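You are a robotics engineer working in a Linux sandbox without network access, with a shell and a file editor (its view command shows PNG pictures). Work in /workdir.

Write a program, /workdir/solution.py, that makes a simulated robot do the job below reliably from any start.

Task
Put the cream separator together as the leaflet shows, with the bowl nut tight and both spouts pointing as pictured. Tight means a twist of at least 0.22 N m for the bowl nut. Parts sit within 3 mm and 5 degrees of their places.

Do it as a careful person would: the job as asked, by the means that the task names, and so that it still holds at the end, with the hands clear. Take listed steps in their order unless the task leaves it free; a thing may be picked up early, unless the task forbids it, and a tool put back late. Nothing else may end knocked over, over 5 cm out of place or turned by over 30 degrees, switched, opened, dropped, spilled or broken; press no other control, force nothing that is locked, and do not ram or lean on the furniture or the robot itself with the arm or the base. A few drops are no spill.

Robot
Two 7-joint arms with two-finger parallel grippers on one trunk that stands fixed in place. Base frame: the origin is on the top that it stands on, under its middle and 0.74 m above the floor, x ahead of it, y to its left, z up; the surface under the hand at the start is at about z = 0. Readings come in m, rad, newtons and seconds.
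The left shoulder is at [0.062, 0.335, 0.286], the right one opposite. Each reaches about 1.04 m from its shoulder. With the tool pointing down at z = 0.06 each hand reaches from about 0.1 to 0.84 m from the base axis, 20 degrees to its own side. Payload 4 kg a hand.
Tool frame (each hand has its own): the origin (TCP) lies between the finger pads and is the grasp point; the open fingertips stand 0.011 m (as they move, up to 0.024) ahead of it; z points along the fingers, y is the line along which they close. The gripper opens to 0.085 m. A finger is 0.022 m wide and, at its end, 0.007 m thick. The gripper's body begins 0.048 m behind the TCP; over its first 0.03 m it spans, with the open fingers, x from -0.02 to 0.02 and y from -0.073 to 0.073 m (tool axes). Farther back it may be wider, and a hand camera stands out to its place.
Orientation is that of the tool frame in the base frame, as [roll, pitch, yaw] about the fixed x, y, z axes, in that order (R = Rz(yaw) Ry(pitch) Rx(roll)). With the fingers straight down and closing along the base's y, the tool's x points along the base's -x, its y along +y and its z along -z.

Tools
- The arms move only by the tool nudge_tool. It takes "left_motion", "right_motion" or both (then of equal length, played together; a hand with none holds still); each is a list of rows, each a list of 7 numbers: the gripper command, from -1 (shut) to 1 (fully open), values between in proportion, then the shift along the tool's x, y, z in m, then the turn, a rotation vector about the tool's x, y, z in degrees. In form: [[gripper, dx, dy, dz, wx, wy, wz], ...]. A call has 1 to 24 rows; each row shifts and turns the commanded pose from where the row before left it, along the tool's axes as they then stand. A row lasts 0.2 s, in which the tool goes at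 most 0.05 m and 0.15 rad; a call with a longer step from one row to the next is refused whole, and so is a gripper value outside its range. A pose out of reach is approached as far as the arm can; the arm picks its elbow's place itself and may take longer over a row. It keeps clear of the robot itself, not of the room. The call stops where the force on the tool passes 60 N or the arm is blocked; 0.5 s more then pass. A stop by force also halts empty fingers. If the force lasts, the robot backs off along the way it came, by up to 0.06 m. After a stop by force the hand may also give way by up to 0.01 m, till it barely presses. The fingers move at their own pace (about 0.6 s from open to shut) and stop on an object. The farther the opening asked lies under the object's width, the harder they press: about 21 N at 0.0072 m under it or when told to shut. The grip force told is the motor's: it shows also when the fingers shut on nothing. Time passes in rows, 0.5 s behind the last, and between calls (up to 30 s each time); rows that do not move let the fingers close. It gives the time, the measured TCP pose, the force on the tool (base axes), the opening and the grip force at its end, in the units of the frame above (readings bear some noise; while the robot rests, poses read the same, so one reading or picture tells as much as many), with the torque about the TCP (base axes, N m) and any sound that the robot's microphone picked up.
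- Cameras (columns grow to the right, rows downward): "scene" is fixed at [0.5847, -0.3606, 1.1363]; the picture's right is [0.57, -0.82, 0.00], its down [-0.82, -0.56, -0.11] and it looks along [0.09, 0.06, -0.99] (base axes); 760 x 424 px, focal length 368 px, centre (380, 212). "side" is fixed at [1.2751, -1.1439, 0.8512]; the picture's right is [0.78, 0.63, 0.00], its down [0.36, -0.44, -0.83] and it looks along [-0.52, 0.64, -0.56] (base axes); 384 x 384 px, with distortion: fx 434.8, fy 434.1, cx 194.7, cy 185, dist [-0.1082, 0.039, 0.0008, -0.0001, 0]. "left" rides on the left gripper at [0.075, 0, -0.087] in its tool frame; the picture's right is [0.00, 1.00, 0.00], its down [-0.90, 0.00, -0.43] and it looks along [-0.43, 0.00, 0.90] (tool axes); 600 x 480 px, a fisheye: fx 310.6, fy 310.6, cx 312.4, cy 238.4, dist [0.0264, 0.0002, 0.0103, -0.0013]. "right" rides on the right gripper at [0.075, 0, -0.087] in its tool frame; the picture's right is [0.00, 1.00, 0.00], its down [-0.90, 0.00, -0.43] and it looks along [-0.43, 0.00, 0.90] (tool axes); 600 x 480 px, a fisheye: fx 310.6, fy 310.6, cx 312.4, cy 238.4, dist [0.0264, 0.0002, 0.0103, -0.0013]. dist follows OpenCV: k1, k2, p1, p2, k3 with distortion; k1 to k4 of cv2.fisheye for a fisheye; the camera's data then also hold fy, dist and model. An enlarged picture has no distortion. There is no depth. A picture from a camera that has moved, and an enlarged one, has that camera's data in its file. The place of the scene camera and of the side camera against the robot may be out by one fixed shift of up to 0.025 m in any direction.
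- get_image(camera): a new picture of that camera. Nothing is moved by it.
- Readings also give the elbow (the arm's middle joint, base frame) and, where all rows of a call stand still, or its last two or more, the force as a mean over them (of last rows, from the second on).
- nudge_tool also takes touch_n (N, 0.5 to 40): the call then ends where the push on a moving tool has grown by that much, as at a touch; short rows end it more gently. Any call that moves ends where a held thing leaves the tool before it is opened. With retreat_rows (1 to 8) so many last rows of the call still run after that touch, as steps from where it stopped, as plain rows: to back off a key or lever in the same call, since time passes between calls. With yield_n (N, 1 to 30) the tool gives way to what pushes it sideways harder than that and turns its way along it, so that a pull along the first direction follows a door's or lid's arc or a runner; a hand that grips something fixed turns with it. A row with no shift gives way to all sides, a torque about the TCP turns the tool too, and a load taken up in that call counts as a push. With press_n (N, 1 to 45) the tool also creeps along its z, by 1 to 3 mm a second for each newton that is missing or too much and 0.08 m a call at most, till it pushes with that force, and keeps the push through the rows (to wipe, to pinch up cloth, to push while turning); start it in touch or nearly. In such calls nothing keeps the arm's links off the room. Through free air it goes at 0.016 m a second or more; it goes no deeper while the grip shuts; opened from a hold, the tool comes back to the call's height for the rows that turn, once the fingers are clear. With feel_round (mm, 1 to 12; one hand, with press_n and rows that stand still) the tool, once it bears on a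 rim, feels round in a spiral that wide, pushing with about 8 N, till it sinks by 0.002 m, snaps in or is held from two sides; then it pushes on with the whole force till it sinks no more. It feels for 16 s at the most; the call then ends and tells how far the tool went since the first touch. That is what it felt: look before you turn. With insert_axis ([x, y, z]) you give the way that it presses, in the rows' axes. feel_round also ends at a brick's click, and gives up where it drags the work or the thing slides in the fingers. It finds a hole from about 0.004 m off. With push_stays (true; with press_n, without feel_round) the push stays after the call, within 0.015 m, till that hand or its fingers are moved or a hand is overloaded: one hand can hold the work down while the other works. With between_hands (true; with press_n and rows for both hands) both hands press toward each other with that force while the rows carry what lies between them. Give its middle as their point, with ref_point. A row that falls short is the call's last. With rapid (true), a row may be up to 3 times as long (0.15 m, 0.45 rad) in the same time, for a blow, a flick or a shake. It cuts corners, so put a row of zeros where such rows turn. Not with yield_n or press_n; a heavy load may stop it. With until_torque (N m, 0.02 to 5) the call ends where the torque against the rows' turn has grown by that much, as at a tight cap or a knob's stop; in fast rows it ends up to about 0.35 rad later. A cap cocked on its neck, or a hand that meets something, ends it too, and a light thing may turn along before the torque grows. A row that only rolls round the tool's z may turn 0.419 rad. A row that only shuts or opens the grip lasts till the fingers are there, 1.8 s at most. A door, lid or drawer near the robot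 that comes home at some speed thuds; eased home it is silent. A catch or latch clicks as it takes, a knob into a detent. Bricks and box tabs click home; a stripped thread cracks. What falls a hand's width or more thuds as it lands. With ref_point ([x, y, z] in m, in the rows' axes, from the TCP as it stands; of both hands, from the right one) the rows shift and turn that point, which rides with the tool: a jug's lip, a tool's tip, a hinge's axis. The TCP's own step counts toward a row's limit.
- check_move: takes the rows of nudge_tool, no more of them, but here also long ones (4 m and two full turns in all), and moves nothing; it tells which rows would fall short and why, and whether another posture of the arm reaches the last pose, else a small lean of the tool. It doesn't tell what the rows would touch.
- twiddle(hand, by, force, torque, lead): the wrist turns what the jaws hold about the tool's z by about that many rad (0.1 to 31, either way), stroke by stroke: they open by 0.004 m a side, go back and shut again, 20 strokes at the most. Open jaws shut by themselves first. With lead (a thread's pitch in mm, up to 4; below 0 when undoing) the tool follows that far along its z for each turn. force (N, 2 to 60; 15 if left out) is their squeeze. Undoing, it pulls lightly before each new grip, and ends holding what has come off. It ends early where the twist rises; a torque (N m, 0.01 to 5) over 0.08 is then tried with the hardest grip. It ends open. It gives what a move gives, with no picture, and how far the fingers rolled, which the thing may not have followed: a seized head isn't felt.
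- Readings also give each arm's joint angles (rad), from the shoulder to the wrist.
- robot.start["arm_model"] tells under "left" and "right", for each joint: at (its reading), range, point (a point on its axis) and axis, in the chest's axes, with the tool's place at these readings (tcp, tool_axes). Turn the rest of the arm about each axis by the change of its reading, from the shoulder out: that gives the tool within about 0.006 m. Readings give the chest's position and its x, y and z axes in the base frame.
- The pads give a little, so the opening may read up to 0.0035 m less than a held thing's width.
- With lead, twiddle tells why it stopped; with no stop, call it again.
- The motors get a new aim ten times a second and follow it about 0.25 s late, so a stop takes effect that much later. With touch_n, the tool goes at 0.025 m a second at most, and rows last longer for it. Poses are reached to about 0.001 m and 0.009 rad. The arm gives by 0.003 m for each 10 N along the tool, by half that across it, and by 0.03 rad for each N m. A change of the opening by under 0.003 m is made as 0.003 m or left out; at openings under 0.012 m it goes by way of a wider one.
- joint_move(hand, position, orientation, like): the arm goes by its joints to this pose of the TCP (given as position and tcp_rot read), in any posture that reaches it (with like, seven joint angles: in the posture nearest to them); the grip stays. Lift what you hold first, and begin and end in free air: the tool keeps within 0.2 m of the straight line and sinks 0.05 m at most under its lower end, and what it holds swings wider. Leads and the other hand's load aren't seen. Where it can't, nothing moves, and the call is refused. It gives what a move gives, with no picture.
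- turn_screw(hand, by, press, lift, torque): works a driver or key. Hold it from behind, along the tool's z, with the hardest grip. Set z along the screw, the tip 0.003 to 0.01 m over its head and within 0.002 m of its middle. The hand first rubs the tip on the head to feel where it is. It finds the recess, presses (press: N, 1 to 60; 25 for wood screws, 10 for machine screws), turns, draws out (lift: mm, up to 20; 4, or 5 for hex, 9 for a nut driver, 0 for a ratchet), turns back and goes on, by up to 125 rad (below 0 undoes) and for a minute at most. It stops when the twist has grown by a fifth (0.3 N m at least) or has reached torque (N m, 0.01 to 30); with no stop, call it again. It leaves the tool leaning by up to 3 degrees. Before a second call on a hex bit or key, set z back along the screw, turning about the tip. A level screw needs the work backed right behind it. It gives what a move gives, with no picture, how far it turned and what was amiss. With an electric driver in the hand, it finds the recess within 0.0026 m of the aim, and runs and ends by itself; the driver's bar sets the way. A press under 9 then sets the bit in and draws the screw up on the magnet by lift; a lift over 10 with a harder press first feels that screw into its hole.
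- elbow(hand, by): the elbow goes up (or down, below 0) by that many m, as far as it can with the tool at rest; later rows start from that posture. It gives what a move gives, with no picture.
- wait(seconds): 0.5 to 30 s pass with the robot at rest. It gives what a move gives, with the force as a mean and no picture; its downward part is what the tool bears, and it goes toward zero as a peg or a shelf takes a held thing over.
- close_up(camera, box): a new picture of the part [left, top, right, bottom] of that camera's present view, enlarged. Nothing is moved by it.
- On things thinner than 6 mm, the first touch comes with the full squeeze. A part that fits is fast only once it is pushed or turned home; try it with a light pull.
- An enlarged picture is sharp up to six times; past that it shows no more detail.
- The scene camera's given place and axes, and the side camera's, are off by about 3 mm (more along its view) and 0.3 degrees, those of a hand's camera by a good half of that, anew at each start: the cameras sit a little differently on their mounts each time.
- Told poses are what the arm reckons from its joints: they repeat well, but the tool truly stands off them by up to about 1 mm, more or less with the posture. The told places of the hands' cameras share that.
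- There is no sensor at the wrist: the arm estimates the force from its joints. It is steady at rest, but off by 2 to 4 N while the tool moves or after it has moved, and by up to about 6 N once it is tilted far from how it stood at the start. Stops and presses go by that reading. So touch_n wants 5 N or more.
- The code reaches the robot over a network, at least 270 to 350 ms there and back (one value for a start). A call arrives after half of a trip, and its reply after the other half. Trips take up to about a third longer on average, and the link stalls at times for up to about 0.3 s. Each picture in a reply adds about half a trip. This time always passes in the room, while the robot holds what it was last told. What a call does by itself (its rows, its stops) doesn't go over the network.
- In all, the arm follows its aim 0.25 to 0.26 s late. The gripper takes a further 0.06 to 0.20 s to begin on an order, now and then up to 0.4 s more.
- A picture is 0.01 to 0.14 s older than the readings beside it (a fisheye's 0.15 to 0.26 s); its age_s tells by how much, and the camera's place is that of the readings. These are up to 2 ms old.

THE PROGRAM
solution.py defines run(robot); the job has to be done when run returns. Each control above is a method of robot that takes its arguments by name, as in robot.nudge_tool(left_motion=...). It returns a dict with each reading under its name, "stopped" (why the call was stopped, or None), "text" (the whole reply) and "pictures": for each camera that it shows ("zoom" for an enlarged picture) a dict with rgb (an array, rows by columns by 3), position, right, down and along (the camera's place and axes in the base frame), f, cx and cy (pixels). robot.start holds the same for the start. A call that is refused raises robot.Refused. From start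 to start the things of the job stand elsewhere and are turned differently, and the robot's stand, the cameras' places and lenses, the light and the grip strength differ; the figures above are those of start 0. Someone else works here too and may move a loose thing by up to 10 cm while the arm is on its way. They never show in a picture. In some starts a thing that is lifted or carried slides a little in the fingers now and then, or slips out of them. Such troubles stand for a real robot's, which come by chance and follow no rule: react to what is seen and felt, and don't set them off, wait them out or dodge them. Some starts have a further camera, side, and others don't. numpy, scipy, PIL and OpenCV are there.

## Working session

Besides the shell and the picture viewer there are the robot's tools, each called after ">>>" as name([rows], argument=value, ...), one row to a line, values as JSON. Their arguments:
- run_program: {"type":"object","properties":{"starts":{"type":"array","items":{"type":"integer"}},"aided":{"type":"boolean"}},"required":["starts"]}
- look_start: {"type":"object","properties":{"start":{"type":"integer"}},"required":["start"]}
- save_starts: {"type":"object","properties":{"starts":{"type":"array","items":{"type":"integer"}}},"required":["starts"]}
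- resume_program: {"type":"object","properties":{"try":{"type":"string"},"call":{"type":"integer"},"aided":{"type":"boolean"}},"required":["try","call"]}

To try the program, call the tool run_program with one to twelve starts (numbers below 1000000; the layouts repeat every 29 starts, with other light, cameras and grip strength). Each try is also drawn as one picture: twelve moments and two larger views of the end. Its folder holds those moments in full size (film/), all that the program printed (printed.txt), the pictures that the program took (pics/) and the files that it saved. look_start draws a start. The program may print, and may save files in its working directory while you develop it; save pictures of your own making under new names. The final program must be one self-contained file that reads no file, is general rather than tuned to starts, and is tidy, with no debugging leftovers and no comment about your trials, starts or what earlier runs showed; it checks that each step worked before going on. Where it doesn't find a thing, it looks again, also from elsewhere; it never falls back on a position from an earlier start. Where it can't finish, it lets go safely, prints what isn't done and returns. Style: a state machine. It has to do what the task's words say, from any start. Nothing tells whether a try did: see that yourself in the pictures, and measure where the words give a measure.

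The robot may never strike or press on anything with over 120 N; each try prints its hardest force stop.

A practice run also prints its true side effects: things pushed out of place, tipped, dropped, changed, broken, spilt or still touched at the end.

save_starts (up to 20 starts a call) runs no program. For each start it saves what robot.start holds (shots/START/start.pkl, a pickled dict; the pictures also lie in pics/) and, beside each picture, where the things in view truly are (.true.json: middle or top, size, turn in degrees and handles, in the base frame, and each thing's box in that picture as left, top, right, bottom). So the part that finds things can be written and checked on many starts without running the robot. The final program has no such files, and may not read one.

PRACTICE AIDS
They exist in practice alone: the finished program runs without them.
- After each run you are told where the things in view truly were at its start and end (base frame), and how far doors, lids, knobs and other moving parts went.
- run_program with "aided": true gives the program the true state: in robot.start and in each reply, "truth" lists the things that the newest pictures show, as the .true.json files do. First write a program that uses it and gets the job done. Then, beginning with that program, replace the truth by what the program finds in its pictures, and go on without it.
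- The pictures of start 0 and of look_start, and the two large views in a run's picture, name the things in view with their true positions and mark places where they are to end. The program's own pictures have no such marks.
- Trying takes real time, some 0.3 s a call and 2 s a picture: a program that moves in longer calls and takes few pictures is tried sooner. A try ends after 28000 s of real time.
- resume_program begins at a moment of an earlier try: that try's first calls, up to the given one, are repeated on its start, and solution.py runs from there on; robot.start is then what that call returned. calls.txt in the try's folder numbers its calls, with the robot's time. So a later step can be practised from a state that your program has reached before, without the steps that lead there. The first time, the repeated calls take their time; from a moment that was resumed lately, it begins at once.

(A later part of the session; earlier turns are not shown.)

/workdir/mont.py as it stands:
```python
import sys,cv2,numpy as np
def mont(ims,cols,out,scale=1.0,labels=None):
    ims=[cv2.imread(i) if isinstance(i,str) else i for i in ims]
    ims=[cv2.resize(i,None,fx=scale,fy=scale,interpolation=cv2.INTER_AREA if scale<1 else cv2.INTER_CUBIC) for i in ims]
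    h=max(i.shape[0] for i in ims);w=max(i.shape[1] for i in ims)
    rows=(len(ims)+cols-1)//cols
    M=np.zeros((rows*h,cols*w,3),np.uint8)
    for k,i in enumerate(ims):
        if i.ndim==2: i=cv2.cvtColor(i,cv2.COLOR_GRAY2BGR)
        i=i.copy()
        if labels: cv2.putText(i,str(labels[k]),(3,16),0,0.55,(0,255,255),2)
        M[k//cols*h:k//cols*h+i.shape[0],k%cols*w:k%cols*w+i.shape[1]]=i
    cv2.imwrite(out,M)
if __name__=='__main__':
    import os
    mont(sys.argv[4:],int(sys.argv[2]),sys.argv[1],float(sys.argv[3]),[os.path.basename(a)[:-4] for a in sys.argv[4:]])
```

```bash
cd /workdir && sed -n 1,300p src/e_job.py
```

```text
# ----------------------------------------------------------- state machine

PARKS = {"right": (np.array([0.48, -0.50, 0.36]), attitude(135)), "left": (np.array([0.40, 0.40, 0.36]), attitude(135))}
POSTURES = {"right": [0.53, 0.33, 1.13, 1.45, -0.3, 1.55, -2.56], "left": [0.36, 0.66, -0.38, 0.99, 0.23, 1.53, 2.46]}
LOOKOUTS = [("right", -0.62), ("right", -0.41), ("right", -0.19), ("left", 0.0), ("left", 0.21)]
YAWS = range(15, 276, 15)
LEANING_YAWS = range(150, 181, 15)
NUT_TORQUE = 0.35
THREAD_PITCH = 2.0
PATIENCE = 9        # how often a state may be entered for one part


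class State(Enum):
    PREPARE = auto()
    SURVEY = auto()
    CALIBRATE = auto()
    CHOOSE = auto()
    SEARCH = auto()
    LOCATE = auto()
    APPROACH = auto()
    LOOSEN = auto()
    PICK = auto()
    SET_DOWN = auto()
    CARRY = auto()
    ALIGN = auto()
    INSERT = auto()
    TIGHTEN = auto()
    RELEASE = auto()
    VERIFY = auto()
    RECOVER = auto()
    GIVE_UP = auto()
    FINISH = auto()
    END = auto()


@dataclass
class Grasp:
    """How a hand takes a part (side: which stretch of a wall), and its yaw when it puts the part down."""
    hand: Hand
    yaw: float
    side: int
    final_yaw: float


class Assembly:
    """The job. Each state is a method of its name that gives the next state."""

    def __init__(self, robot):
        self.robot = robot
        self.right, self.left = Hand(robot, "right"), Hand(robot, "left")
        self.hand = self.right
        self.loose, self.built = [], []
        self.spots = []         # flat places on which parts have stood
        self.index = 0          # the step at hand
        self.part = self.grasp = None
        self.held = None        # the part's pose in the tool's frame
        self.key = None         # the bearing of its tube from the hand's yaw
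        self.failed = None      # the state that was interrupted
        self.tries = Counter()
        self.bad_yaws = []

    def run(self, state=State.PREPARE):
        while state is not State.END:
            self.tries[state] += 1
            if self.tries[State.GIVE_UP] > 3:
                break
            if self.tries[state] > PATIENCE:
                self.tries[State.GIVE_UP] += 1
                state = State.GIVE_UP
            try:
                state = getattr(self, state.name.lower())()
            except (Interrupted, self.robot.Refused):
                self.failed, state = self.failed if state is State.RECOVER else state, State.RECOVER
        missing = [step.name for step in STEPS[self.index:]]
        print("Not done: " + ", ".join(missing) if missing else "The separator is assembled.")

    # -- what is where

    @property
    def step(self):
        step, part = STEPS[self.index], self.part
        on_peg = step.shape is GASKET and part in self.loose and part.pose.foot[2] == LEVELS[2]
        return LOOSENING if on_peg else step

    @property
    def stand(self):
        return self.built[0]

    @property
    def guide(self):
        return next(part for part in self.built if part.shape is self.step.guide)

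    @property
    def wanted(self):
        """How many parts of each shape should still lie about."""
        return Counter([STAND] * (not self.built) + [step.shape for step in STEPS[self.index:]])

    def obstacles(self, but=None):
        return np.vstack([part.points() for part in self.built + self.loose if part is not but] + [np.zeros((1, 3))])

    def on_axis(self, height):
        """The place on the stand's axis at a height (mm) above the table."""
        return at_height(self.guide.pose.foot, height * MM)

    def hover(self):
        """The place of the held part's foot just above all that is built."""
        seat = self.on_axis(0)
        return at_height(seat, headroom(self.obstacles(), seat, self.part.extent + 0.02) + self.margin())

    def margin(self):
        """How far the held part's foot is kept above things, which allows for it to slide in the fingers."""
        return 0.012 + max(self.held_pose().along(self.part.shape.height)[2] - self.hand.lowest, 0.002)

    def held_pose(self):
        return Pose(self.hand.place + self.hand.axes @ self.held.foot, self.hand.axes @ self.held.axis)

    def shortfall(self):
        """How far the held part is above the end of its way."""
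        return self.held_pose().foot[2] - (self.step.seat + self.step.short) * MM

    def is_seated(self, pose):
        step = self.step
        rise = pose.foot[2] - step.seat * MM
        lowest = -1.9 * MM if step.shape is DISC and self.tries[State.RECOVER] else -4 * MM
        return (pose.support > 0.45 and apart(pose.foot, self.guide.pose.foot) < 3 * MM and rise > lowest
                and rise + step.shape.radius * np.sin(np.radians(pose.tilt)) < 4.5 * MM)

    def tube_error(self, turned):
        return wrap(self.stand.turn + self.step.tube - turned)

    # -- moving about

    def use(self, hand):
        if hand is not self.hand:
            self.fly(*PARKS[self.hand.side])
            self.hand = hand

    def fly(self, place, axes):
        """Takes the working hand to a pose, over everything on the way."""
        hand, points = self.hand, self.obstacles()
        pace = 0.025 if self.held else 0.04
        way, levels = hand.way([(place, axes)], pace), []
        for point, frame in way:
            levels.append(headroom(points, point, 0.075 if frame[2, 2] < -0.9 else 0.16) + 0.044)
            if self.held:
                foot = point + frame @ self.held.foot
                lift = headroom(points, foot, self.part.extent + 0.02) + self.margin() - foot[2]
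                levels[-1] = max(levels[-1], point[2] + lift)
        levels = np.minimum(np.maximum.accumulate(levels), np.maximum.accumulate(levels[::-1])[::-1])
        stops = [(at_height(point, max(point[2], level)), frame) for (point, frame), level in zip(way, levels)]
        hand.travel(*stops[int(levels[0] < hand.place[2]):], (place, axes), pace=pace)

    def rise(self):
        """Takes the working hand straight up, out of what is around it."""
        hand = self.hand
        level = max(headroom(self.obstacles(), hand.place, 0.055) + 0.04, hand.place[2] + 0.02)
        hand.follow(hand.way([(at_height(hand.place, min(level, 0.42)), hand.axes)], 0.012))

    def let_go(self):
        self.held = None
        self.hand.grip((self.step.width + 11) * MM)
        self.rise()
        self.hand.opening = FULLY_OPEN

    def grasp_pose(self, pose, yaw, side):
        """The pose of the TCP for taking the present step's part, which is at a pose."""
        step, frame = self.step, swing(UP, pose.axis)
        axes = attitude(yaw, step.lean) if step.lean or pose.tilt < 4 else frame @ attitude(yaw)
        tips = pose.along(step.tips * MM) + side * step.wall * MM * frame @ attitude(yaw)[:, 1]
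        corner = np.array([np.sign(step.lean) * PAD_WIDTH / 2, 0, fingertips(step.width * MM)])
        return tips - axes @ corner, axes

    def pose_for(self, foot):
        """The pose of the TCP that puts the held part upright, with its foot at a place."""
        axes = attitude(self.grasp.final_yaw, self.step.lean)
        axes = swing(axes @ self.held.axis, UP) @ axes
        return foot - axes @ self.held.foot, axes

    def plan(self, hand):
        """The hand's grasp of the part with the most room, among those that it can bring where the part has to go."""
        step, part, options = self.step, self.part, []
        others = self.obstacles(part)
        fetched = self.free_spot() - part.pose.foot + 0.13 * UP if hand is self.left else np.zeros(3)
        for yaw in LEANING_YAWS if step.shape is GASKET else YAWS:
            final = 145 if step.lean else yaw
            if step.tube is not None and hand is self.right:
                final = wrap(yaw + self.tube_error(part.turn) - 145) + 145
            for side in (1, -1) if step.wall else (0,):
                place, axes = self.grasp_pose(part.pose, yaw, side)
                reached = hand.reaches(place + 0.08 * UP, axes) and hand.reaches(place + fetched, axes)
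                if reached and YAWS[0] <= final <= YAWS[-1]:
                    slope = part.pose.axis @ attitude(yaw)[:, 1]
                    merit = (min(clearance(others, place, axes, (step.width + 16) * MM), 0.012)
                             - 0.1 * (side * slope if side else abs(slope))
                             - 0.006 * sum(abs(yaw - bad) < 25 for bad in self.bad_yaws)
                             - 1e-4 * max(abs(yaw - 145), abs(final - 145), 95)
                             - 2e-5 * (abs(final - 180) + abs(final - yaw)))
                    options.append((merit, Grasp(hand, yaw, side, final)))
        return max(options, key=lambda option: option[0], default=(0, None))[1]

    def free_spot(self):
        """A flat place within the right hand's reach, with the most room for the part."""
        part, others = self.part, self.obstacles(self.part)

        def room(spot):
            own = part.points() - part.pose.foot + spot.pose.foot
            return min(np.hypot(*(others - point)[:, :2].T).min() for point in own)

        spots = [spot for spot in self.spots if spot.shape.radius >= min(part.shape.radius, 0.05)
                 and self.right.reaches(spot.pose.along(0.12), DOWN)]
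        return max(spots, key=room, default=part).pose.foot

    # -- looking

    def picture_of(self, part, margin):
        return self.hand.view(part.middle, 1.1 * np.hypot(part.shape.radius, part.shape.height / 3) + margin)

    def measure_tube(self, part, spread=180):
        """Measures the bearing of a spout's tube; tells whether it showed."""
        return measure_turn(self.picture_of(part, part.extent - part.shape.radius), part, spread=spread)

    def look_at(self, part, yaw, distance=0.14, margin=8 * MM):
        """Goes above a part and takes a picture of it."""
        axes = attitude(yaw)
        place = self.hand.stance(part.top, axes, max(distance, 2.0 * part.extent))
        place[2] = max(place[2], headroom(self.obstacles(), place, 0.075) + 0.044)
        self.fly(place, axes)
        return self.picture_of(part, margin)

    def scan(self, lookout, yaw):
        """What may be seen of the wanted parts on a stretch of the table."""
        side, y = lookout
        self.use(self.right if side == "right" else self.left)
        self.fly(self.hand.stance(np.array([0.55, y, 0]), attitude(yaw), 0.42, 5), attitude(yaw))
        return [sighting for x in (0.45, 0.65)
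                for sighting in sightings(self.hand.view(np.array([x, y, 0.02]), 0.17), self.wanted)]

    def measure(self, part):
        """Measures a loose part anew from where the hand is; tells whether it was there."""
        shape, view = part.shape, self.picture_of(part, 12 * MM)
        pose = view.fit(shape, [part.pose], reach=12 * MM, depth=15 * MM, lean=3.0)
        if shape is GASKET or pose.support < 0.6:
            tipped = view.fit(shape, part.pose.tipped(0), reach=12 * MM, depth=12 * MM, lean=10.0)
            pose = max(pose, tipped, key=lambda pose: pose.support)
        level = LEVELS[np.abs(LEVELS - pose.foot[2]).argmin()]
        if abs(level - pose.foot[2]) < 3 * MM and pose.tilt < 3:
            flat = view.fit(shape, [Pose(at_height(pose.foot, level))], 2 * MM, 0, slack=0.3 * MM, lean=0.3)
            if flat.support > pose.support - 0.15:
                pose = Pose(at_height(flat.foot, level), support=flat.support)
        if credit(view, shape, pose) < 0.45:
            return False
        part.pose = pose
        if shape in SPOUTS:
            self.measure_tube(part)
        return True

    def measure_guide(self):
        """Measures the part that the held one is centred on; tells whether it showed."""
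        guide = self.guide
        behind = [(part.shape, part.pose) for part in self.built if part is not guide]
        behind.append((self.part.shape, self.held_pose()))
        view = self.hand.view(guide.top, guide.shape.radius + 0.012)
        pose = view.fit(guide.shape, [guide.pose], depth=0, slack=1.5 * MM, lean=0.5, behind=behind)
        if pose.support > 0.5:
            guide.pose = pose
        return pose.support > 0.3

    def follow_stand(self):
        """Looks for the stand round about its last place; tells whether it has been moved."""
        guide = self.guide
        self.hand.travel((at_height(self.hand.place, max(self.hand.place[2], guide.top[2] + 0.16)), self.hand.axes))
        view = self.hand.view(guide.top, 0.16)
        pose = view.fit(guide.shape, [guide.pose], reach=0.11, depth=0.02, slack=1.5 * MM, lean=0.5)
        moved = pose.support > 0.5 and apart(pose.foot, guide.pose.foot) > 4 * MM
        if moved:
            shift = at_height(pose.foot - guide.pose.foot, 0)
            for part in self.built:
                part.pose = replace(part.pose, foot=part.pose.foot + shift)
        return moved

    # -- states

    def prepare(self):
        """Raises both hands and brings the arms into the postures that the work needs."""
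        for hand in (self.right, self.left):
            hand.follow(hand.way([(at_height(hand.place, max(hand.place[2], 0.38)), hand.axes)], 0.04))
            if abs(hand.joints[6] - POSTURES[hand.side][6]) > 2 or self.tries[State.PREPARE] > 1:
                self.unwind(hand)
        self.left.travel(PARKS["left"])
        return State.SURVEY

    def unwind(self, hand):
        hand.read(self.robot.joint_move(hand=hand.side, position=at_height(PARKS[hand.side][0], 0.40).tolist(),
                                        orientation=[np.pi, 0, np.pi], like=POSTURES[hand.side]))

    def survey(self):
        """Finds the stand and the parts."""
        yaw = 90 if self.tries[State.SURVEY] % 2 else 180
```

```bash
cd /workdir && sed -n 300,600p src/e_job.py
```

```text
        yaw = 90 if self.tries[State.SURVEY] % 2 else 180
        found = sort_out([sighting for lookout in LOOKOUTS for sighting in self.scan(lookout, yaw)], self.wanted, [])
        if not any(part.shape is STAND for part in found):
            return State.SURVEY
        self.built = [part for part in found if part.shape is STAND]
        self.loose = [part for part in found if part.shape is not STAND]
        self.spots = [Part(part.shape, Pose(at_height(part.pose.foot, LEVELS[1]))) for part in self.loose
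                      if part.pose.foot[2] < LEVELS[1] + 5 * MM and part.shape is not PLUG]
        return State.CALIBRATE

    def calibrate(self):
        """Looks at the stand from four sides, which tells how the camera sits on the right hand."""
        self.use(self.right)
        stand, seen = self.stand, []
        for yaw, distance in ((20, 0.18), (110, 0.18), (190, 0.29), (270, 0.18)):
            view = self.look_at(stand, yaw, distance)
            pose = view.fit(STAND, [stand.pose], reach=0.01, lean=0.3)
            if pose.support > 0.4:
                seen.append((view, pose.along(STAND.height)))
        if len(seen) < 3:
            self.built = []
            return State.SURVEY
        self.right.mount += solve_mount(seen, STAND.height)
        for yaw in (270, 225, 180):
            view = self.look_at(stand, yaw, 0.2, margin=0.05)
            pose = view.fit(STAND, [stand.pose], reach=0.01, lean=0.3)
            if pose.support > 0.4:
                stand.pose = pose
                if measure_turn(view, stand):
                    return State.CHOOSE
        return State.CALIBRATE

    def choose(self):
        """Chooses the part for the step at hand."""
        if self.index == len(STEPS):
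            return State.FINISH
        shape = STEPS[self.index].shape
        parts = [part for part in self.loose if part.shape is shape]
        self.part = min(parts, key=lambda part: apart(part.pose.foot, self.stand.pose.foot),
                        default=Part(shape, Pose(self.stand.pose.foot)))
        return State.LOCATE if parts else State.SEARCH

    def search(self):
        """Looks for a part that isn't where it was: first near there, then all over the table, then from elsewhere."""
        lost, round_ = self.part, self.tries[State.SEARCH]
        self.loose = [part for part in self.loose if part is not lost]
        seen = [(0.5, part) for part in self.loose]
        for number, lookout in enumerate(sorted(LOOKOUTS, key=lambda lookout: abs(lookout[1] - lost.pose.foot[1]))):
            seen += self.scan(lookout, 90 if round_ % 2 else 180)
            self.loose = sort_out(seen, self.wanted, self.built)
            if number + 1 >= round_ and sum(part.shape is lost.shape for part in self.loose) == self.wanted[lost.shape]:
                return State.CHOOSE
        if round_ == 1 and self.tries[State.CARRY]:
            return State.VERIFY
        return State.CHOOSE if round_ < 3 else State.GIVE_UP

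    def locate(self):
        """Goes above the part, measures it and decides how to take it."""
        step, part = self.step, self.part
        self.grasp = self.plan(self.right) or self.plan(self.left)
        if not self.grasp:
            return State.GIVE_UP
        self.use(self.grasp.hand)
        hand, axes = self.hand, attitude(self.grasp.yaw)
        hand.opening = FULLY_OPEN
        height = 0.045 + 0.6 * step.wall * MM + 0.015 * min(self.tries[State.SEARCH], 2)
        self.fly(part.top + height * UP + self.grasp.side * step.wall * MM * axes[:, 1], axes)
        if not self.measure(part):
            return State.SEARCH
        self.grasp = self.plan(hand)
        return State.APPROACH if self.grasp else State.LOCATE

    def approach(self):
        """Lowers the open fingers round the part, and checks that it is between them."""
        step, part, hand = self.step, self.part, self.hand
        place, axes = self.grasp_pose(part.pose, self.grasp.yaw, self.grasp.side)
        hand.opening = min((step.width + 14) * MM, FULLY_OPEN)
        above = place + UP * (part.shape.height - step.tips * MM + 0.012)
        if hand.is_at(above, axes, 0.08, 17):
            hand.travel((at_height(above, max(above[2], hand.place[2] - 0.01)), axes), (above, axes))
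        else:
            self.fly(above, axes)
        hand.settle(above, axes, 2 * MM)
        if not hand.feel(place):
            hand.settle(place, axes, 1.2 * MM)
        if not hand.is_at(place, axes, 4 * MM, 3):
            raise Interrupted("something is in the fingers' way")
        if self.tries[State.APPROACH] % 3:
            view = self.picture_of(part, 5 * MM)
            pose = view.fit(part.shape, [part.pose], reach=6 * MM, depth=0, slack=2 * MM, lean=3.0)
            if pose.support < 0.35 or apart(pose.foot, part.pose.foot) > 3.5 * MM:
                self.rise()
                return State.LOCATE
        return State.LOOSEN if step is LOOSENING else State.PICK

    def loosen(self):
        """The gasket is too soft to carry by its outside, and its peg fills it. It is
        raised and set down off the peg's middle, which lays a stretch of its wall free."""
        part, hand = self.part, self.hand
        aside = hand.axes[:, 1]
        tipping, pivot = turn(np.cross(UP, aside), 9), part.pose.foot + 22 * MM * aside
        hand.grip(57.5 * MM)
        raised, axes = pivot + tipping @ (hand.place - pivot) - 0.3 * MM * UP, tipping @ hand.axes
        for place in (raised, raised + 6.5 * MM * aside - 2 * MM * UP):
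            hand.follow(hand.way([(place, axes)], 3 * MM))
        hand.grip(FULLY_OPEN)
        part.pose = Pose(part.pose.foot + 6 * MM * aside - 0.5 * MM * UP, tipping @ UP)
        return State.LOCATE

    def pick(self):
        """Shuts the fingers, checks their opening and lifts the part."""
        step, part, hand = self.step, self.part, self.hand
        hand.grip(0)
        if not max(step.width - 5, 1.5) * MM < hand.width < (step.width + 5) * MM:
            self.let_go()
            self.bad_yaws.append(self.grasp.yaw)
            return State.LOCATE
        foot = (part.pose.foot - hand.place) @ hand.axes
        foot[1] = -self.grasp.side * step.wall * MM
        self.held, hand.hold = Pose(foot, part.pose.axis @ hand.axes), hand.width
        self.key = part.turn - hand.yaw
        self.loose.remove(part)
        if part.shape is NUT and apart(part.pose.foot, self.stand.pose.foot) < 0.01 and self.shortfall() < 2 * MM:
            return State.TIGHTEN
        hand.travel((hand.place + 0.03 * UP, hand.axes), pace=0.008)
        return State.CARRY

    def set_down(self):
        """Sets the held part down: near the right hand if the left one has fetched it, else where it came from."""
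        hand, part = self.hand, self.part
        foot = self.free_spot() if hand is self.left else part.pose.foot
        self.grasp.final_yaw = self.grasp.yaw
        place, axes = self.pose_for(foot)
        self.fly(place + 0.03 * UP, axes)
        hand.feel(place - 5 * MM * UP, 2.5 * MM)
        part.pose = Pose(foot)
        self.loose.append(part)
        self.let_go()
        return State.CHOOSE

    def carry(self):
        """Takes the part above the stand and measures where it has to go."""
        step, hand = self.step, self.hand
        if hand is self.left:
            return State.SET_DOWN
        if step.tube is not None:
            self.grasp.final_yaw += self.tube_error(self.key + self.grasp.final_yaw)
        place, axes = self.pose_for(self.hover())
        if step.wall and not step.lean:
            place = at_height(hand.stance(self.guide.top, axes, 0.2, 6), place[2] + 0.01)
        self.fly(place, axes)
        if not self.measure_guide() and self.follow_stand():
            return State.CARRY
        return State.ALIGN

    def align(self):
        """Measures how the part sits in the fingers, and sets it upright above its place."""
        step, hand = self.step, self.hand
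        if step.wall and not step.lean:
            place, axes = self.pose_for(self.hover())
            hand.travel((at_height(place, hand.place[2]), axes), pace=0.02)
        seen = Part(step.shape, self.held_pose(), self.key + hand.yaw)
        view = self.picture_of(seen, 6 * MM)
        pose = view.fit(step.shape, [seen.pose], reach=6 * MM, slack=2 * MM, lean=10.0 if step.lean else 3.0)
        if pose.support < 0.62:
            view = self.picture_of(seen, 20 * MM)
            slides = [Pose(seen.pose.along(-slide), seen.pose.axis) for slide in np.arange(0, self.margin(), 8 * MM)]
            slid = view.fit(step.shape, slides, reach=8 * MM, lean=5.0)
            tipped = view.fit(step.shape, seen.pose.tipped(step.tips * MM), reach=15 * MM, depth=15 * MM, lean=10.0)
            pose = max((pose.support + 0.05, 0, pose), (slid.support, 1, slid), (tipped.support - 0.05, 2, tipped))[2]
        if pose.support < 0.35:
            return State.SET_DOWN
        self.held = Pose((pose.foot - hand.place) @ hand.axes, pose.axis @ hand.axes)
        seen.pose = pose
        if step.tube is not None and self.measure_tube(seen, spread=6):
            self.key = seen.turn - hand.yaw
            self.grasp.final_yaw += self.tube_error(self.key + self.grasp.final_yaw)
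        place, axes = self.pose_for(self.hover())
        if Pose(place, -axes[:, 2]).tilt > abs(step.lean) + 20:
            return State.SET_DOWN
        hand.travel((place, axes), pace=0.02)
        return State.INSERT

    def insert(self):
        """Lowers the part by touch. If it stops short, it is eased in, or else lifted and measured again."""
        step, hand = self.step, self.hand
        gate = self.pose_for(self.on_axis(step.gate + 4))
        end = self.pose_for(self.on_axis(step.seat + step.short - (0 if step.shape is GASKET else 7)))[0]
        if not hand.feel(gate[0]):
            hand.settle(*gate, 0.6 * MM)
            hand.feel(end, 2 * MM)
        if self.shortfall() > 4 * MM and not step.wall:
            self.ease_in(end)
        if self.shortfall() > 4 * MM:
            hand.travel((at_height(hand.place, self.pose_for(self.hover())[0][2]), hand.axes), pace=0.012)
            return State.CARRY if self.tries[State.INSERT] % 3 else State.SET_DOWN
        return State.TIGHTEN if step.shape is NUT else State.RELEASE

    def ease_in(self, end):
        """Feels round for the opening. The bowl bottom is turned until its square socket drops onto the spindle."""
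        hand = self.hand
        for roll in (2.2, 2.2, 0, -2.2, -2.2) if self.step.shape is BOTTOM else (0,):
            if self.shortfall() > 4 * MM:
                if roll:
                    hand.play([hand.row(rotation=(0, 0, roll))] * 24, press_n=6, until_torque=0.15)
                else:
                    hand.play([hand.row()] * 3, press_n=10, feel_round=3)
                hand.feel(at_height(hand.place, end[2]), 2 * MM)

    def tighten(self):
        """Screws the nut down until its twist has risen to the torque."""
        hand = self.hand
        hand.hold = None
        for _ in range(6):
            stop = hand.read(self.robot.twiddle(hand=hand.side, by=31, lead=THREAD_PITCH, torque=NUT_TORQUE))
            if "torque asked for" in stop and self.held_pose().foot[2] < (self.step.seat + 3) * MM:
                return State.RELEASE
        self.let_go()
        return State.GIVE_UP

    def release(self):
        self.part.pose = Pose(self.on_axis(self.step.seat))
        self.loose.append(self.part)
        self.let_go()
        return State.VERIFY

    def verify(self):
        """Checks that the part sits in its place. One that sits askew is taken off again."""
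        step, part = self.step, self.part
        self.use(self.right)
        seat, found = Pose(self.on_axis(step.seat)), []
        post = [(other.shape, other.pose) for other in self.built if other.shape is BOTTOM]
        if part not in self.loose:
            self.loose.append(part)
        first = float(np.clip(self.hand.yaw, 60, 240))
        for yaw in (first, first + (80 if first < 160 else -80)):
            part.pose = seat
            view = self.look_at(part, yaw)
            pose = view.fit(part.shape, [seat], reach=8 * MM, depth=12 * MM, lean=5.0, behind=post)
            if pose.support < 0.6 or not self.is_seated(pose):
                higher = Pose(self.on_axis((step.seat + step.gate) / 2)).tipped(0)
                askew = view.fit(part.shape, higher, 12 * MM, (step.gate - step.seat + 10) * MM / 2, 0.02, 10.0, post)
                pose = askew if askew.support > pose.support + 0.1 else pose
            part.pose = pose
            pointing = step.tube is None or (self.measure_tube(part) and abs(self.tube_error(part.turn)) < 3)
            if self.is_seated(pose) and pointing:
                part.pose = Pose(at_height(pose.foot, step.seat * MM))
                self.loose.remove(part)
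                self.built.append(part)
                self.index += 1
                self.tries.clear()
                self.bad_yaws.clear()
                return State.CHOOSE
            found.append(pose)
        part.pose = max(found, key=lambda pose: pose.support)
        disc_below = step.shape is DISC and part.pose.foot[2] < (step.seat - 1.9) * MM
        return State.SEARCH if part.pose.support < 0.45 or disc_below else State.LOCATE

    def recover(self):
        """After a move that ended early: draws back and tries again, or looks for a part that has slipped out."""
        hand = self.hand
        if self.held and not hand.hold:
            self.part.pose = self.held_pose()
            self.let_go()
            return State.VERIFY if apart(self.part.pose.foot, self.stand.pose.foot) < 0.02 else State.SEARCH
        self.rise()
        if self.held:
            return self.failed if self.failed in (State.SET_DOWN, State.GIVE_UP) else State.CARRY
        if self.tries[State.RECOVER] % 3 == 0:
            hand.travel((at_height(hand.place, 0.38), hand.axes))
            self.unwind(hand)
        if self.failed in (State.LOCATE, State.APPROACH, State.LOOSEN, State.PICK, State.SET_DOWN):
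            self.bad_yaws.append(self.grasp.yaw)
            return State.CHOOSE
        return State.VERIFY if self.failed is State.RELEASE else self.failed

    def give_up(self):
        """Puts down what is in the hand."""
        if self.held:
            self.set_down()
        return State.FINISH

    def finish(self):
        """Takes the hand clear of the work."""
        self.fly(*PARKS[self.hand.side])
        return State.END


def run(robot):
    Assembly(robot).run()
```

```bash
cd /workdir && ls; ls runs | tail -30; for s in 29 30 31 32 33 34 35 36 37 38 39 40; do echo == $s; grep -nE "GASKET|\(1\)" runs/028_start$s/log.txt | grep -E "fit (measure|align|verify|approach) |pick|insert" | head -9 | cut -c1-140; done
```

```text
build.py
dev.py
ev.sh
geo1.py
geo2.py
geo3.py
geo4.py
lg.sh
lib0.py
mock.py
mont.py
mounts.pkl
mountsL.pkl
pics
runs
shots
show.py
solution.py
src
src_027
src_old
st.py
start0
t1.py
t10.py
t11.py
t12.py
t13.py
t14.py
t2.py
t3.py
t4.py
t5.py
t6.py
t7.py
t8.py
t9.py
tune.py
v
vis0.py
x
xy1.pkl
021_start1
022_start1
023_start1
024_start1
025_start1
026_start1
027_start0
027_start11
027_start14
027_start15
027_start17
027_start25
027_start26
027_start28
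027_start3
027_start6
027_start8
027_start9
028_start29
028_start30
028_start31
028_start32
028_start33
028_start34
028_start35
028_start36
028_start37
028_start38
028_start39
028_start40
== 29
27:[52]   fit measure GASKET d [-1.8  0.8 -0.5] at [ 674.  -343.    21.8] tilt 0.9 0.71
28:[52]   fit measure GASKET d [-1.8  0.8 -0.6] at [ 674.  -343.    21.8] tilt 0.6 0.71
29:[52]   fit measure GASKET d [ 0.1 -0.2 -0.5] at [ 674.1 -343.1   22. ] tilt 0.4 0.75
31:[55]   fit approach GASKET d [ 0.3  0.  -0.7] at [ 674.4 -343.1   21.8] tilt 0.3 0.71
34:[61]   fit measure GASKET d [-0.5  0.3 -0. ] at [ 670.6 -348.1   22. ] tilt 14.1 0.65
35:[61]   fit measure GASKET d [-0.5  0.3  0.1] at [ 670.6 -348.1   22. ] tilt 14.2 0.66
37:[64]   fit approach GASKET d [-0.5  0.   0.1] at [ 670.2 -348.    22.1] tilt 14.4 0.92
39:[66] pick(1) -> CARRY t=183 w 4.3
42:[69]   fit align GASKET d [ 2.  -1.5  1. ] at [ 551.6 -191.9  177.9] tilt 5.8 0.87
== 30
27:[49]   fit measure GASKET d [-2.  -0.4 -0.1] at [ 653.8 -335.7   22. ] tilt 0.7 0.90
28:[49]   fit measure GASKET d [-2.  -0.5 -0.1] at [ 653.8 -335.7   22. ] tilt 0.7 0.91
29:[49]   fit measure GASKET d [ 0.  -0.  -0.4] at [ 653.9 -335.8   22.1] tilt 0.4 0.91
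31:[52]   fit approach GASKET d [ 0.1  0.2 -0.9] at [ 654.  -335.6   21.6] tilt 0.2 0.71
34:[58]   fit measure GASKET d [ 0.3  1.3 -1.3] at [ 651.2 -339.7   20.8] tilt 9.9 0.39
35:[58]   fit measure GASKET d [-1.1 -0.9 -0.2] at [ 649.8 -341.9   21.8] tilt 19.3 0.68
37:[61]   fit approach GASKET d [0.  0.1 0.1] at [ 649.8 -341.8   22. ] tilt 19.5 0.90
39:[63] pick(1) -> CARRY t=167 w 4.4
42:[66]   fit align GASKET d [ 2.7 -4.8  2.1] at [ 546.7 -194.3  179. ] tilt 10.9 0.88
== 31
27:[51]   fit measure GASKET d [-1.3 -1.  -0.2] at [ 668.  -324.5   21.7] tilt 0.7 0.82
28:[51]   fit measure GASKET d [-1.3 -1.  -0.2] at [ 668.  -324.5   21.7] tilt 0.7 0.82
29:[51]   fit measure GASKET d [ 0.1 -0.1 -0.6] at [ 668.1 -324.6   21.9] tilt 0.5 0.82
31:[54]   fit approach GASKET d [ 0.   0.5 -1. ] at [ 668.2 -324.1   21.5] tilt 0.1 0.74
35:[60]   fit measure GASKET d [ 0.9  1.6 -0.3] at [ 666.  -328.2   21.7] tilt 9.8 0.33
36:[60]   fit measure GASKET d [-1.6 -1.6 -0.8] at [ 663.5 -331.4   21.1] tilt 22.3 0.66
38:[63]   fit approach GASKET d [0.1 0.6 0.1] at [ 663.6 -330.8   21.2] tilt 22.5 0.94
40:[65] pick(1) -> CARRY t=186 w 5.3
43:[68]   fit align GASKET d [ 1.3  0.2 -0.8] at [ 544.5 -191.3  176.2] tilt 2.4 0.75
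== 32
27:[53]   fit measure GASKET d [ 2.8 -0.1 -0.9] at [ 665.6 -333.8   21.6] tilt 0.6 0.80
28:[53]   fit measure GASKET d [ 2.8 -0.1 -0.9] at [ 665.6 -333.8   21.6] tilt 0.6 0.80
29:[53]   fit measure GASKET d [ 0.1 -0.2 -0.6] at [ 665.7 -334.    21.9] tilt 0.4 0.81
31:[56]   fit approach GASKET d [-0.4  0.5 -1.2] at [ 665.3 -333.5   21.3] tilt 0.4 0.66
34:[62]   fit measure GASKET d [ -8.4  -0.4 -11.1] at [ 654.3 -339.6   10.9] tilt 11.5 0.46
35:[62]   fit measure GASKET d [-1.3 -0.2 -0.3] at [ 661.4 -339.4   21.7] tilt 16.5 0.72
37:[65]   fit approach GASKET d [-0.8 -0.4  0.4] at [ 660.6 -339.8   22.1] tilt 16.7 0.86
39:[67] pick(1) -> CARRY t=176 w 4.4
42:[70]   fit align GASKET d [ 0.7 -2.8  2.6] at [ 552.  -190.4  180.8] tilt 10.5 0.72
== 33
27:[52]   fit measure GASKET d [-0.1  1.7 -1. ] at [ 681.9 -338.9   21.9] tilt 0.7 0.79
28:[52]   fit measure GASKET d [-0.1  1.7 -1. ] at [ 681.9 -338.9   21.9] tilt 0.7 0.79
29:[52]   fit measure GASKET d [ 0.1 -0.1 -0.4] at [ 681.9 -338.9   22.1] tilt 0.4 0.80
31:[55]   fit approach GASKET d [-0.3 -0.3 -0.6] at [ 681.6 -339.3   21.9] tilt 0.5 0.71
34:[61]   fit measure GASKET d [-0.6  0.7  0.2] at [ 681.3 -344.2   22.2] tilt 7.6 0.73
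35:[61]   fit measure GASKET d [-0.6  0.7  0.2] at [ 681.3 -344.2   22.2] tilt 7.5 0.73
37:[65]   fit approach GASKET d [-0.3  0.1  0. ] at [ 681.  -344.1   22.3] tilt 8.2 0.87
39:[67] pick(1) -> CARRY t=190 w 4.4
42:[70]   fit align GASKET d [ 1.  -0.2  1.4] at [ 544.1 -187.4  178.7] tilt 4.7 0.86
== 34
27:[51]   fit measure GASKET d [-0.5 -1.5 -0.4] at [ 665.6 -334.8   21.6] tilt 0.5 0.83
28:[51]   fit measure GASKET d [-0.5 -1.5 -0.4] at [ 665.6 -334.8   21.6] tilt 0.5 0.83
29:[51]   fit measure GASKET d [ 0.1 -0.2 -0.5] at [ 665.7 -335.    22. ] tilt 0.4 0.85
31:[54]   fit approach GASKET d [-0.2  0.4 -1. ] at [ 665.5 -334.6   21.5] tilt 0.2 0.76
34:[60]   fit measure GASKET d [-0.9  0.1 -0.1] at [ 661.8 -340.1   21.9] tilt 10.6 0.78
35:[60]   fit measure GASKET d [-0.9  0.1 -0.1] at [ 661.8 -340.1   21.9] tilt 10.7 0.78
37:[64]   fit approach GASKET d [0.2 0.1 0.2] at [ 662.  -340.    22.1] tilt 9.3 0.87
39:[66] pick(1) -> CARRY t=171 w 4.4
42:[69]   fit align GASKET d [-0.3 -0.8  2.3] at [ 535.3 -192.1  179.8] tilt 11.6 0.94
== 35
32:[57]   fit measure GASKET d [ 0.4  1.5 -0.4] at [ 678.2 -341.2   21.2] tilt 0.4 0.83
33:[57]   fit measure GASKET d [ 0.4  1.5 -0.4] at [ 678.2 -341.2   21.2] tilt 0.4 0.83
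34:[57]   fit measure GASKET d [ 0.2 -0.3 -0.6] at [ 678.4 -341.5   21.9] tilt 0.5 0.77
36:[60]   fit approach GASKET d [-0.2  0.1 -1.2] at [ 678.2 -341.4   21.3] tilt 0.4 0.74
39:[66]   fit measure GASKET d [-0.9  1.  -1. ] at [ 674.5 -345.6   21. ] tilt 10.9 0.37
40:[66]   fit measure GASKET d [-2.2 -1.  -0.3] at [ 673.1 -347.7   21.7] tilt 20.5 0.70
42:[69]   fit approach GASKET d [ 0.2 -0.7 -0.4] at [ 673.3 -348.4   21.3] tilt 20.6 0.81
44:[71] pick(1) -> CARRY t=192 w 4.0
47:[74]   fit align GASKET d [-1.2 -2.3  2.4] at [ 542.  -192.5  180.4] tilt 16.8 0.73
== 36
27:[52]   fit measure GASKET d [ 0.9 -4.7  0.2] at [ 664.4 -334.7   21.5] tilt 0.7 0.81
28:[52]   fit measure GASKET d [ 0.9 -4.7  0.2] at [ 664.4 -334.7   21.5] tilt 0.7 0.81
29:[52]   fit measure GASKET d [ 0.2 -0.1 -0.6] at [ 664.6 -334.7   21.9] tilt 0.5 0.79
31:[55]   fit approach GASKET d [-0.3 -0.1 -1.1] at [ 664.3 -334.8   21.4] tilt 0.5 0.77
34:[61]   fit measure GASKET d [ -7.4  -0.4 -10.7] at [ 657.2 -341.2   11.3] tilt 9.6 0.37
35:[61]   fit measure GASKET d [-1.2 -1.8 -1. ] at [ 663.4 -342.6   21. ] tilt 20.6 0.73
37:[64]   fit approach GASKET d [-0.  -0.2  0.4] at [ 663.3 -342.8   21.4] tilt 21.0 0.86
39:[66] pick(1) -> CARRY t=164 w 4.4
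42:[69]   fit align GASKET d [ 0.8 -4.   3.6] at [ 535.7 -193.   180.6] tilt 14.4 0.75
== 37
27:[52]   fit measure GASKET d [-0.3  2.9 -1.6] at [ 651.1 -325.9   21.6] tilt 0.2 0.83
28:[52]   fit measure GASKET d [-0.3  2.9 -1.6] at [ 651.1 -325.9   21.6] tilt 0.1 0.83
29:[52]   fit measure GASKET d [ 0.2 -0.1 -0.5] at [ 651.2 -326.1   22. ] tilt 0.3 0.82
31:[55]   fit approach GASKET d [ 0.1  0.2 -1.1] at [ 651.3 -325.9   21.4] tilt 0.1 0.72
34:[61]   fit measure GASKET d [-0.2  0.3 -0.5] at [ 651.  -331.7   21.6] tilt 8.6 0.81
35:[61]   fit measure GASKET d [-0.2  0.3 -0.5] at [ 651.  -331.7   21.6] tilt 8.6 0.81
37:[65]   fit approach GASKET d [-0.9  1.3 -0.3] at [ 650.  -330.5   21.3] tilt 9.3 0.86
39:[67] pick(1) -> CARRY t=176 w 4.8
42:[70]   fit align GASKET d [-1.   0.9  1.5] at [ 540.8 -188.9  178.4] tilt 6.5 0.91
== 38
30:[53]   fit measure GASKET d [-0.9  0.7 -1.1] at [ 681.5 -340.9   22. ] tilt 0.7 0.91
31:[53]   fit measure GASKET d [-0.9  0.7 -1.1] at [ 681.5 -340.9   22. ] tilt 0.7 0.91
32:[53]   fit measure GASKET d [ 0.  -0.  -0.4] at [ 681.6 -340.9   22.1] tilt 0.4 0.90
34:[56]   fit approach GASKET d [-0.5  0.1 -0.7] at [ 681.1 -340.7   21.8] tilt 0.2 0.74
38:[62]   fit measure GASKET d [ 0.1 -0.1  0.3] at [ 678.7 -346.2   22.3] tilt 12.2 0.54
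39:[62]   fit measure GASKET d [ 0.1 -0.1  0.4] at [ 678.7 -346.2   22.4] tilt 12.3 0.55
41:[65]   fit approach GASKET d [-0.9  0.6  0.4] at [ 677.8 -345.6   22.8] tilt 15.2 0.84
43:[67] pick(1) -> CARRY t=174 w 5.2
46:[70]   fit align GASKET d [-2.  -0.2  2.2] at [ 541.4 -189.5  179.6] tilt 10.3 0.88
== 39
27:[49]   fit measure GASKET d [ 3.9 -0.4  0.5] at [ 683.4 -337.4   22. ] tilt 0.7 0.77
28:[49]   fit measure GASKET d [ 3.9 -0.4  0.5] at [ 683.4 -337.4   22. ] tilt 0.7 0.77
29:[49]   fit measure GASKET d [ 0.1  0.  -0.4] at [ 683.4 -337.4   22.1] tilt 0.3 0.76
31:[52]   fit approach GASKET d [ 0.2 -0.1 -0.7] at [ 683.6 -337.5   21.8] tilt 0.2 0.76
34:[58]   fit measure GASKET d [-0.1 -0.4  0.9] at [ 680.4 -343.    22.8] tilt 12.5 0.41
35:[58]   fit measure GASKET d [-1.3 -1.3  0.1] at [ 679.2 -343.9   22.1] tilt 16.2 0.71
37:[61]   fit approach GASKET d [-0.2  0.3  0.5] at [ 679.  -343.6   22.6] tilt 16.5 0.91
39:[63] pick(1) -> CARRY t=171 w 4.1
42:[66]   fit align GASKET d [-1.7 -0.6  2.3] at [ 541.  -190.5  178.6] tilt 10.8 0.85
== 40
27:[52]   fit measure GASKET d [ 0.5 -3.3 -0.1] at [ 682.3 -328.6   21.6] tilt 0.5 0.80
28:[52]   fit measure GASKET d [ 0.5 -3.3 -0.1] at [ 682.3 -328.6   21.6] tilt 0.5 0.82
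29:[52]   fit measure GASKET d [ 0.2 -0.1 -0.5] at [ 682.5 -328.7   22. ] tilt 0.4 0.78
31:[55]   fit approach GASKET d [-0.5 -0.1 -1.3] at [ 682.  -328.7   21.2] tilt 0.4 0.71
34:[61]   fit measure GASKET d [-1.8  0.5 -0.6] at [ 680.6 -334.1   21.4] tilt 10.4 0.79
35:[61]   fit measure GASKET d [-1.8  0.5 -0.6] at [ 680.6 -334.1   21.4] tilt 10.4 0.79
37:[64]   fit approach GASKET d [0.5 0.1 0. ] at [ 681.2 -334.    21.4] tilt 10.1 0.84
39:[66] pick(1) -> CARRY t=170 w 4.3
42:[69]   fit align GASKET d [ 1.  -1.8  0.3] at [ 550.4 -193.4  177.4] tilt 5.1 0.88
```

```bash
cd /workdir && for s in 29 30 34 40; do echo == $s; sed -n '/pick(1)/,/choose(2)/p' runs/028_start$s/log.txt | head -26 | cut -c1-170; done; ls runs/028_start30 runs/028_start30/ov | head -70
```

```text
== 29
[66] pick(1) -> CARRY t=183 w 4.3
[68]   fit measure_guide STAND d [-0.1  0.9  0.1] at [ 549.3 -189.8   -0.1] tilt 0.2 0.67
[68] carry(1) -> ALIGN t=187
[69]   fit align GASKET d [ 2.  -1.5  1. ] at [ 551.6 -191.9  177.9] tilt 5.8 0.87
[70] align(1) -> INSERT t=190
[75] insert(1) -> RELEASE t=199 [ 0.2 -0.7  9.8] w 4.3
[77] release(1) -> VERIFY t=203
[79]   fit verify GASKET d [ 0.3 -0.8  2. ] at [ 549.6 -190.6   85. ] tilt 3.3 0.82
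[79] verify(1) -> CHOOSE t=206
[79] choose(2) -> LOCATE t=206
== 30
[63] pick(1) -> CARRY t=167 w 4.4
[65]   fit measure_guide STAND d [0.1 0.2 0.7] at [ 543.  -190.6    0.7] tilt 0.0 0.55
[65] carry(1) -> ALIGN t=172
[66]   fit align GASKET d [ 2.7 -4.8  2.1] at [ 546.7 -194.3  179. ] tilt 10.9 0.88
[67] align(1) -> INSERT t=174
[70] insert(1) -> RELEASE t=181 [ 0.4  0.  10.5] w 4.4
[72] release(1) -> VERIFY t=184
[74]   fit verify GASKET d [-0.6  2.4  3.8] at [ 542.4 -188.2   86.8] tilt 8.8 0.82
[74]   fit verify GASKET d [-0.6  2.4 -0.6] at [ 542.4 -188.2   86.9] tilt 9.0 0.83
[76]   fit verify GASKET d [-0.2  2.   4.6] at [ 542.8 -188.6   87.6] tilt 7.8 0.81
[76]   fit verify GASKET d [-0.2  2.   0.4] at [ 542.8 -188.6   87.9] tilt 8.5 0.82
[76] verify(1) -> LOCATE t=191
[78]   fit measure GASKET d [0.5 0.  0.2] at [ 542.9 -188.2   87. ] tilt 8.7 0.66
[78]   fit measure GASKET d [0.5 0.  0.2] at [ 542.9 -188.2   87. ] tilt 8.7 0.66
[78] locate(1) -> APPROACH t=195 right 180 1 145.00
[79]   STOP nudge_tool stopped in row 12 (right hand): the force on the tool passed its limit at 82 N (the readings are from after the stop); the commanded pose is now th
[79] approach(1) INTERRUPTED stopped in row 12 (right hand): the force on the tool passed its limit at 82 N (the readings are from after the stop); t [ 538.2 -215.8  178.
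[80] recover(1) -> CHOOSE t=202
[80] choose(1) -> LOCATE t=202
[82]   fit measure GASKET d [-0.6 -1.4 -0.8] at [ 542.3 -189.6   86.2] tilt 7.2 0.65
[82]   fit measure GASKET d [-0.6 -1.4 -0.9] at [ 542.3 -189.6   86.2] tilt 7.1 0.66
[82] locate(1) -> APPROACH t=206 right 150 1 145.00
[83]   STOP nudge_tool stopped in row 12 (right hand): the force on the tool passed its limit at 70 N (the readings are from after the stop); the commanded pose is now th
[83] approach(1) INTERRUPTED stopped in row 12 (right hand): the force on the tool passed its limit at 70 N (the readings are from after the stop); t [ 525.  -207.7  179.
[84] recover(1) -> CHOOSE t=212
[84] choose(1) -> LOCATE t=212
== 34
[66] pick(1) -> CARRY t=171 w 4.4
[68]   fit measure_guide STAND d [ 0.2  0.8 -1. ] at [ 536.1 -190.2   -0.9] tilt 0.3 0.55
[68] carry(1) -> ALIGN t=176
[69]   fit align GASKET d [-0.3 -0.8  2.3] at [ 535.3 -192.1  179.8] tilt 11.6 0.94
[70] align(1) -> INSERT t=178
[75] insert(1) -> RELEASE t=188 [-0.1  0.4 10. ] w 4.4
[77] release(1) -> VERIFY t=192
[79]   fit verify GASKET d [-0.6 -0.7  1. ] at [ 535.5 -190.9   84. ] tilt 3.9 0.82
[79] verify(1) -> CHOOSE t=195
[79] choose(2) -> LOCATE t=195
== 40
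[66] pick(1) -> CARRY t=170 w 4.3
[68]   fit measure_guide STAND d [-0.1 -0.3 -0.1] at [ 549.6 -192.3   -0.4] tilt 0.1 0.44
[68] carry(1) -> ALIGN t=175
[69]   fit align GASKET d [ 1.  -1.8  0.3] at [ 550.4 -193.4  177.4] tilt 5.1 0.88
[70] align(1) -> INSERT t=178
[73] insert(1) -> RELEASE t=185 [-0.1  0.4  9.8] w 4.3
[75] release(1) -> VERIFY t=189
[77]   fit verify GASKET d [-0.9  2.3  3.8] at [ 548.8 -189.8   86.8] tilt 8.8 0.77
[77]   fit verify GASKET d [-0.9  2.3 -0.6] at [ 548.8 -189.8   86.9] tilt 9.0 0.76
[79]   fit verify GASKET d [-0.7  2.2  4.3] at [ 549.  -189.9   87.3] tilt 7.1 0.78
[79]   fit verify GASKET d [-0.7  2.2  0. ] at [ 549.  -189.8   87.5] tilt 8.2 0.80
[79] verify(1) -> LOCATE t=196
[81]   fit measure GASKET d [-0.1 -0.1 -0.6] at [ 548.8 -190.    86.7] tilt 8.7 0.66
[81]   fit measure GASKET d [-0.1 -0.1 -0.6] at [ 548.8 -190.    86.7] tilt 8.7 0.66
[81] locate(1) -> APPROACH t=200 right 180 1 145.00
[82]   STOP nudge_tool stopped in row 12 (right hand): the force on the tool passed its limit at 63 N (the readings are from after the stop); the commanded pose is now th
[82] approach(1) INTERRUPTED stopped in row 12 (right hand): the force on the tool passed its limit at 63 N (the readings are from after the stop); t [ 543.5 -219.8  178.
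[83] recover(1) -> CHOOSE t=207
[83] choose(1) -> LOCATE t=207
[85]   fit measure GASKET d [-0.6 -0.6 -0.5] at [ 548.3 -190.5   86.2] tilt 7.0 0.67
[85]   fit measure GASKET d [-0.6 -0.5 -0.6] at [ 548.3 -190.5   86.2] tilt 6.9 0.67
[85] locate(1) -> APPROACH t=212 right 150 1 145.00
[86]   STOP nudge_tool stopped in row 12 (right hand): the force on the tool passed its limit at 78 N (the readings are from after the stop); the commanded pose is now th
[86] approach(1) INTERRUPTED stopped in row 12 (right hand): the force on the tool passed its limit at 78 N (the readings are from after the stop); t [ 531.9 -210.   177.
[87] recover(1) -> CHOOSE t=218
[87] choose(1) -> LOCATE t=218
runs/028_start30:
calls.txt
film.png
log.txt
ov
printed.txt
solution.py

runs/028_start30/ov:
022_calibrate_0.jpg
022_calibrate_0.pkl
024_calibrate_0.jpg
024_calibrate_0.pkl
026_calibrate_0.jpg
026_calibrate_0.pkl
028_calibrate_0.jpg
028_calibrate_0.pkl
030_calibrate_0.jpg
030_calibrate_0.pkl
032_measure_0.jpg
032_measure_0.pkl
032_measure_0b.jpg
032_measure_0b.pkl
035_approach_0.jpg
035_approach_0.pkl
039_measure_guide_0.jpg
039_measure_guide_0.pkl
040_align_0.jpg
040_align_0.pkl
047_verify_0.jpg
047_verify_0.pkl
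049_measure_1.jpg
049_measure_1.pkl
049_measure_1b.jpg
049_measure_1b.pkl
049_measure_1bb.jpg
049_measure_1bb.pkl
052_approach_1.jpg
052_approach_1.pkl
058_measure_1.jpg
058_measure_1.pkl
058_measure_1b.jpg
058_measure_1b.pkl
061_approach_1.jpg
061_approach_1.pkl
065_measure_guide_1.jpg
065_measure_guide_1.pkl
066_align_1.jpg
066_align_1.pkl
074_verify_1.jpg
074_verify_1.pkl
074_verify_1b.jpg
074_verify_1b.pkl
076_verify_1.jpg
076_verify_1.pkl
076_verify_1b.jpg
076_verify_1b.pkl
078_measure_1.jpg
078_measure_1.pkl
078_measure_1b.jpg
078_measure_1b.pkl
082_measure_1.jpg
082_measure_1.pkl
082_measure_1b.jpg
082_measure_1b.pkl
086_measure_1.jpg
086_measure_1.pkl
086_measure_1b.jpg
086_measure_1b.pkl
093_measure_1.jpg
```

View /workdir/start0/pics/000_scene.png

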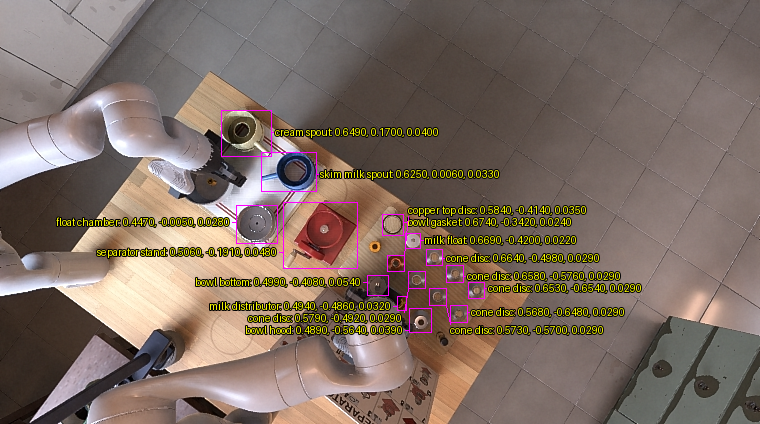

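```bash
cd /workdir && cat dev.py | head -60; python3 mont.py v/m.png 3 0.6 runs/028_start30/ov/058_measure_1b.jpg runs/028_start30/ov/061_approach_1.jpg runs/028_start30/ov/066_align_1.jpg runs/028_start30/ov/074_verify_1.jpg runs/028_start30/ov/076_verify_1.jpg runs/028_start29/ov/079_verify_1.jpg
```

```text
import numpy as np, cv2, pickle, glob
np.set_printoptions(precision=2, suppress=True, linewidth=200)
def load():
    import types,sys
    m=types.ModuleType('sol'); sys.modules['sol']=m
    exec(compile(''.join(open(f).read() for f in sorted(glob.glob('/workdir/src/[a-y]_*.py'))),'sol','exec'),m.__dict__)
    return m
def overlay(S,view,items,k=1):
    im=cv2.resize(view.rgb[...,::-1],None,fx=k,fy=k,interpolation=cv2.INTER_CUBIC).copy()
    for it in items:
        pts,tg=view.edges_of(*it) if isinstance(it[0],S.Shape) else it
        if len(pts)<3: continue
        uv,n=view.normals(pts,tg); off=view.nearest_edges(uv,n,2.5)
        for (u,v),o in zip(uv,off):
            cv2.circle(im,(int(((u+.5)*k-.5)*8),int(((v+.5)*k-.5)*8)),12,(0,255,0) if abs(o)<1.5 else (0,0,255),-1,cv2.LINE_AA,3)
    return im
def rec(S,f):
    """a saved fit -> (view, pose, behind, record)"""
    r=pickle.load(open(f,'rb')); pic={**r['pic'],'rgb':cv2.imdecode(r['pic']['rgb'],1)}
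    place,axes,w=r['hand']; boxes=S.gripper_boxes(w)[:6]+np.array([-1.5e-3,1.5e-3])[:,None]
    v=S.View(pic,r['mount'],lambda p,e:S.in_boxes((p-place)@axes,(e-place)@axes,boxes))
    return v,S.Pose(*r['pose'],r['support']),[(getattr(S,n),S.Pose(f,a)) for n,f,a in r['behind']],r
```

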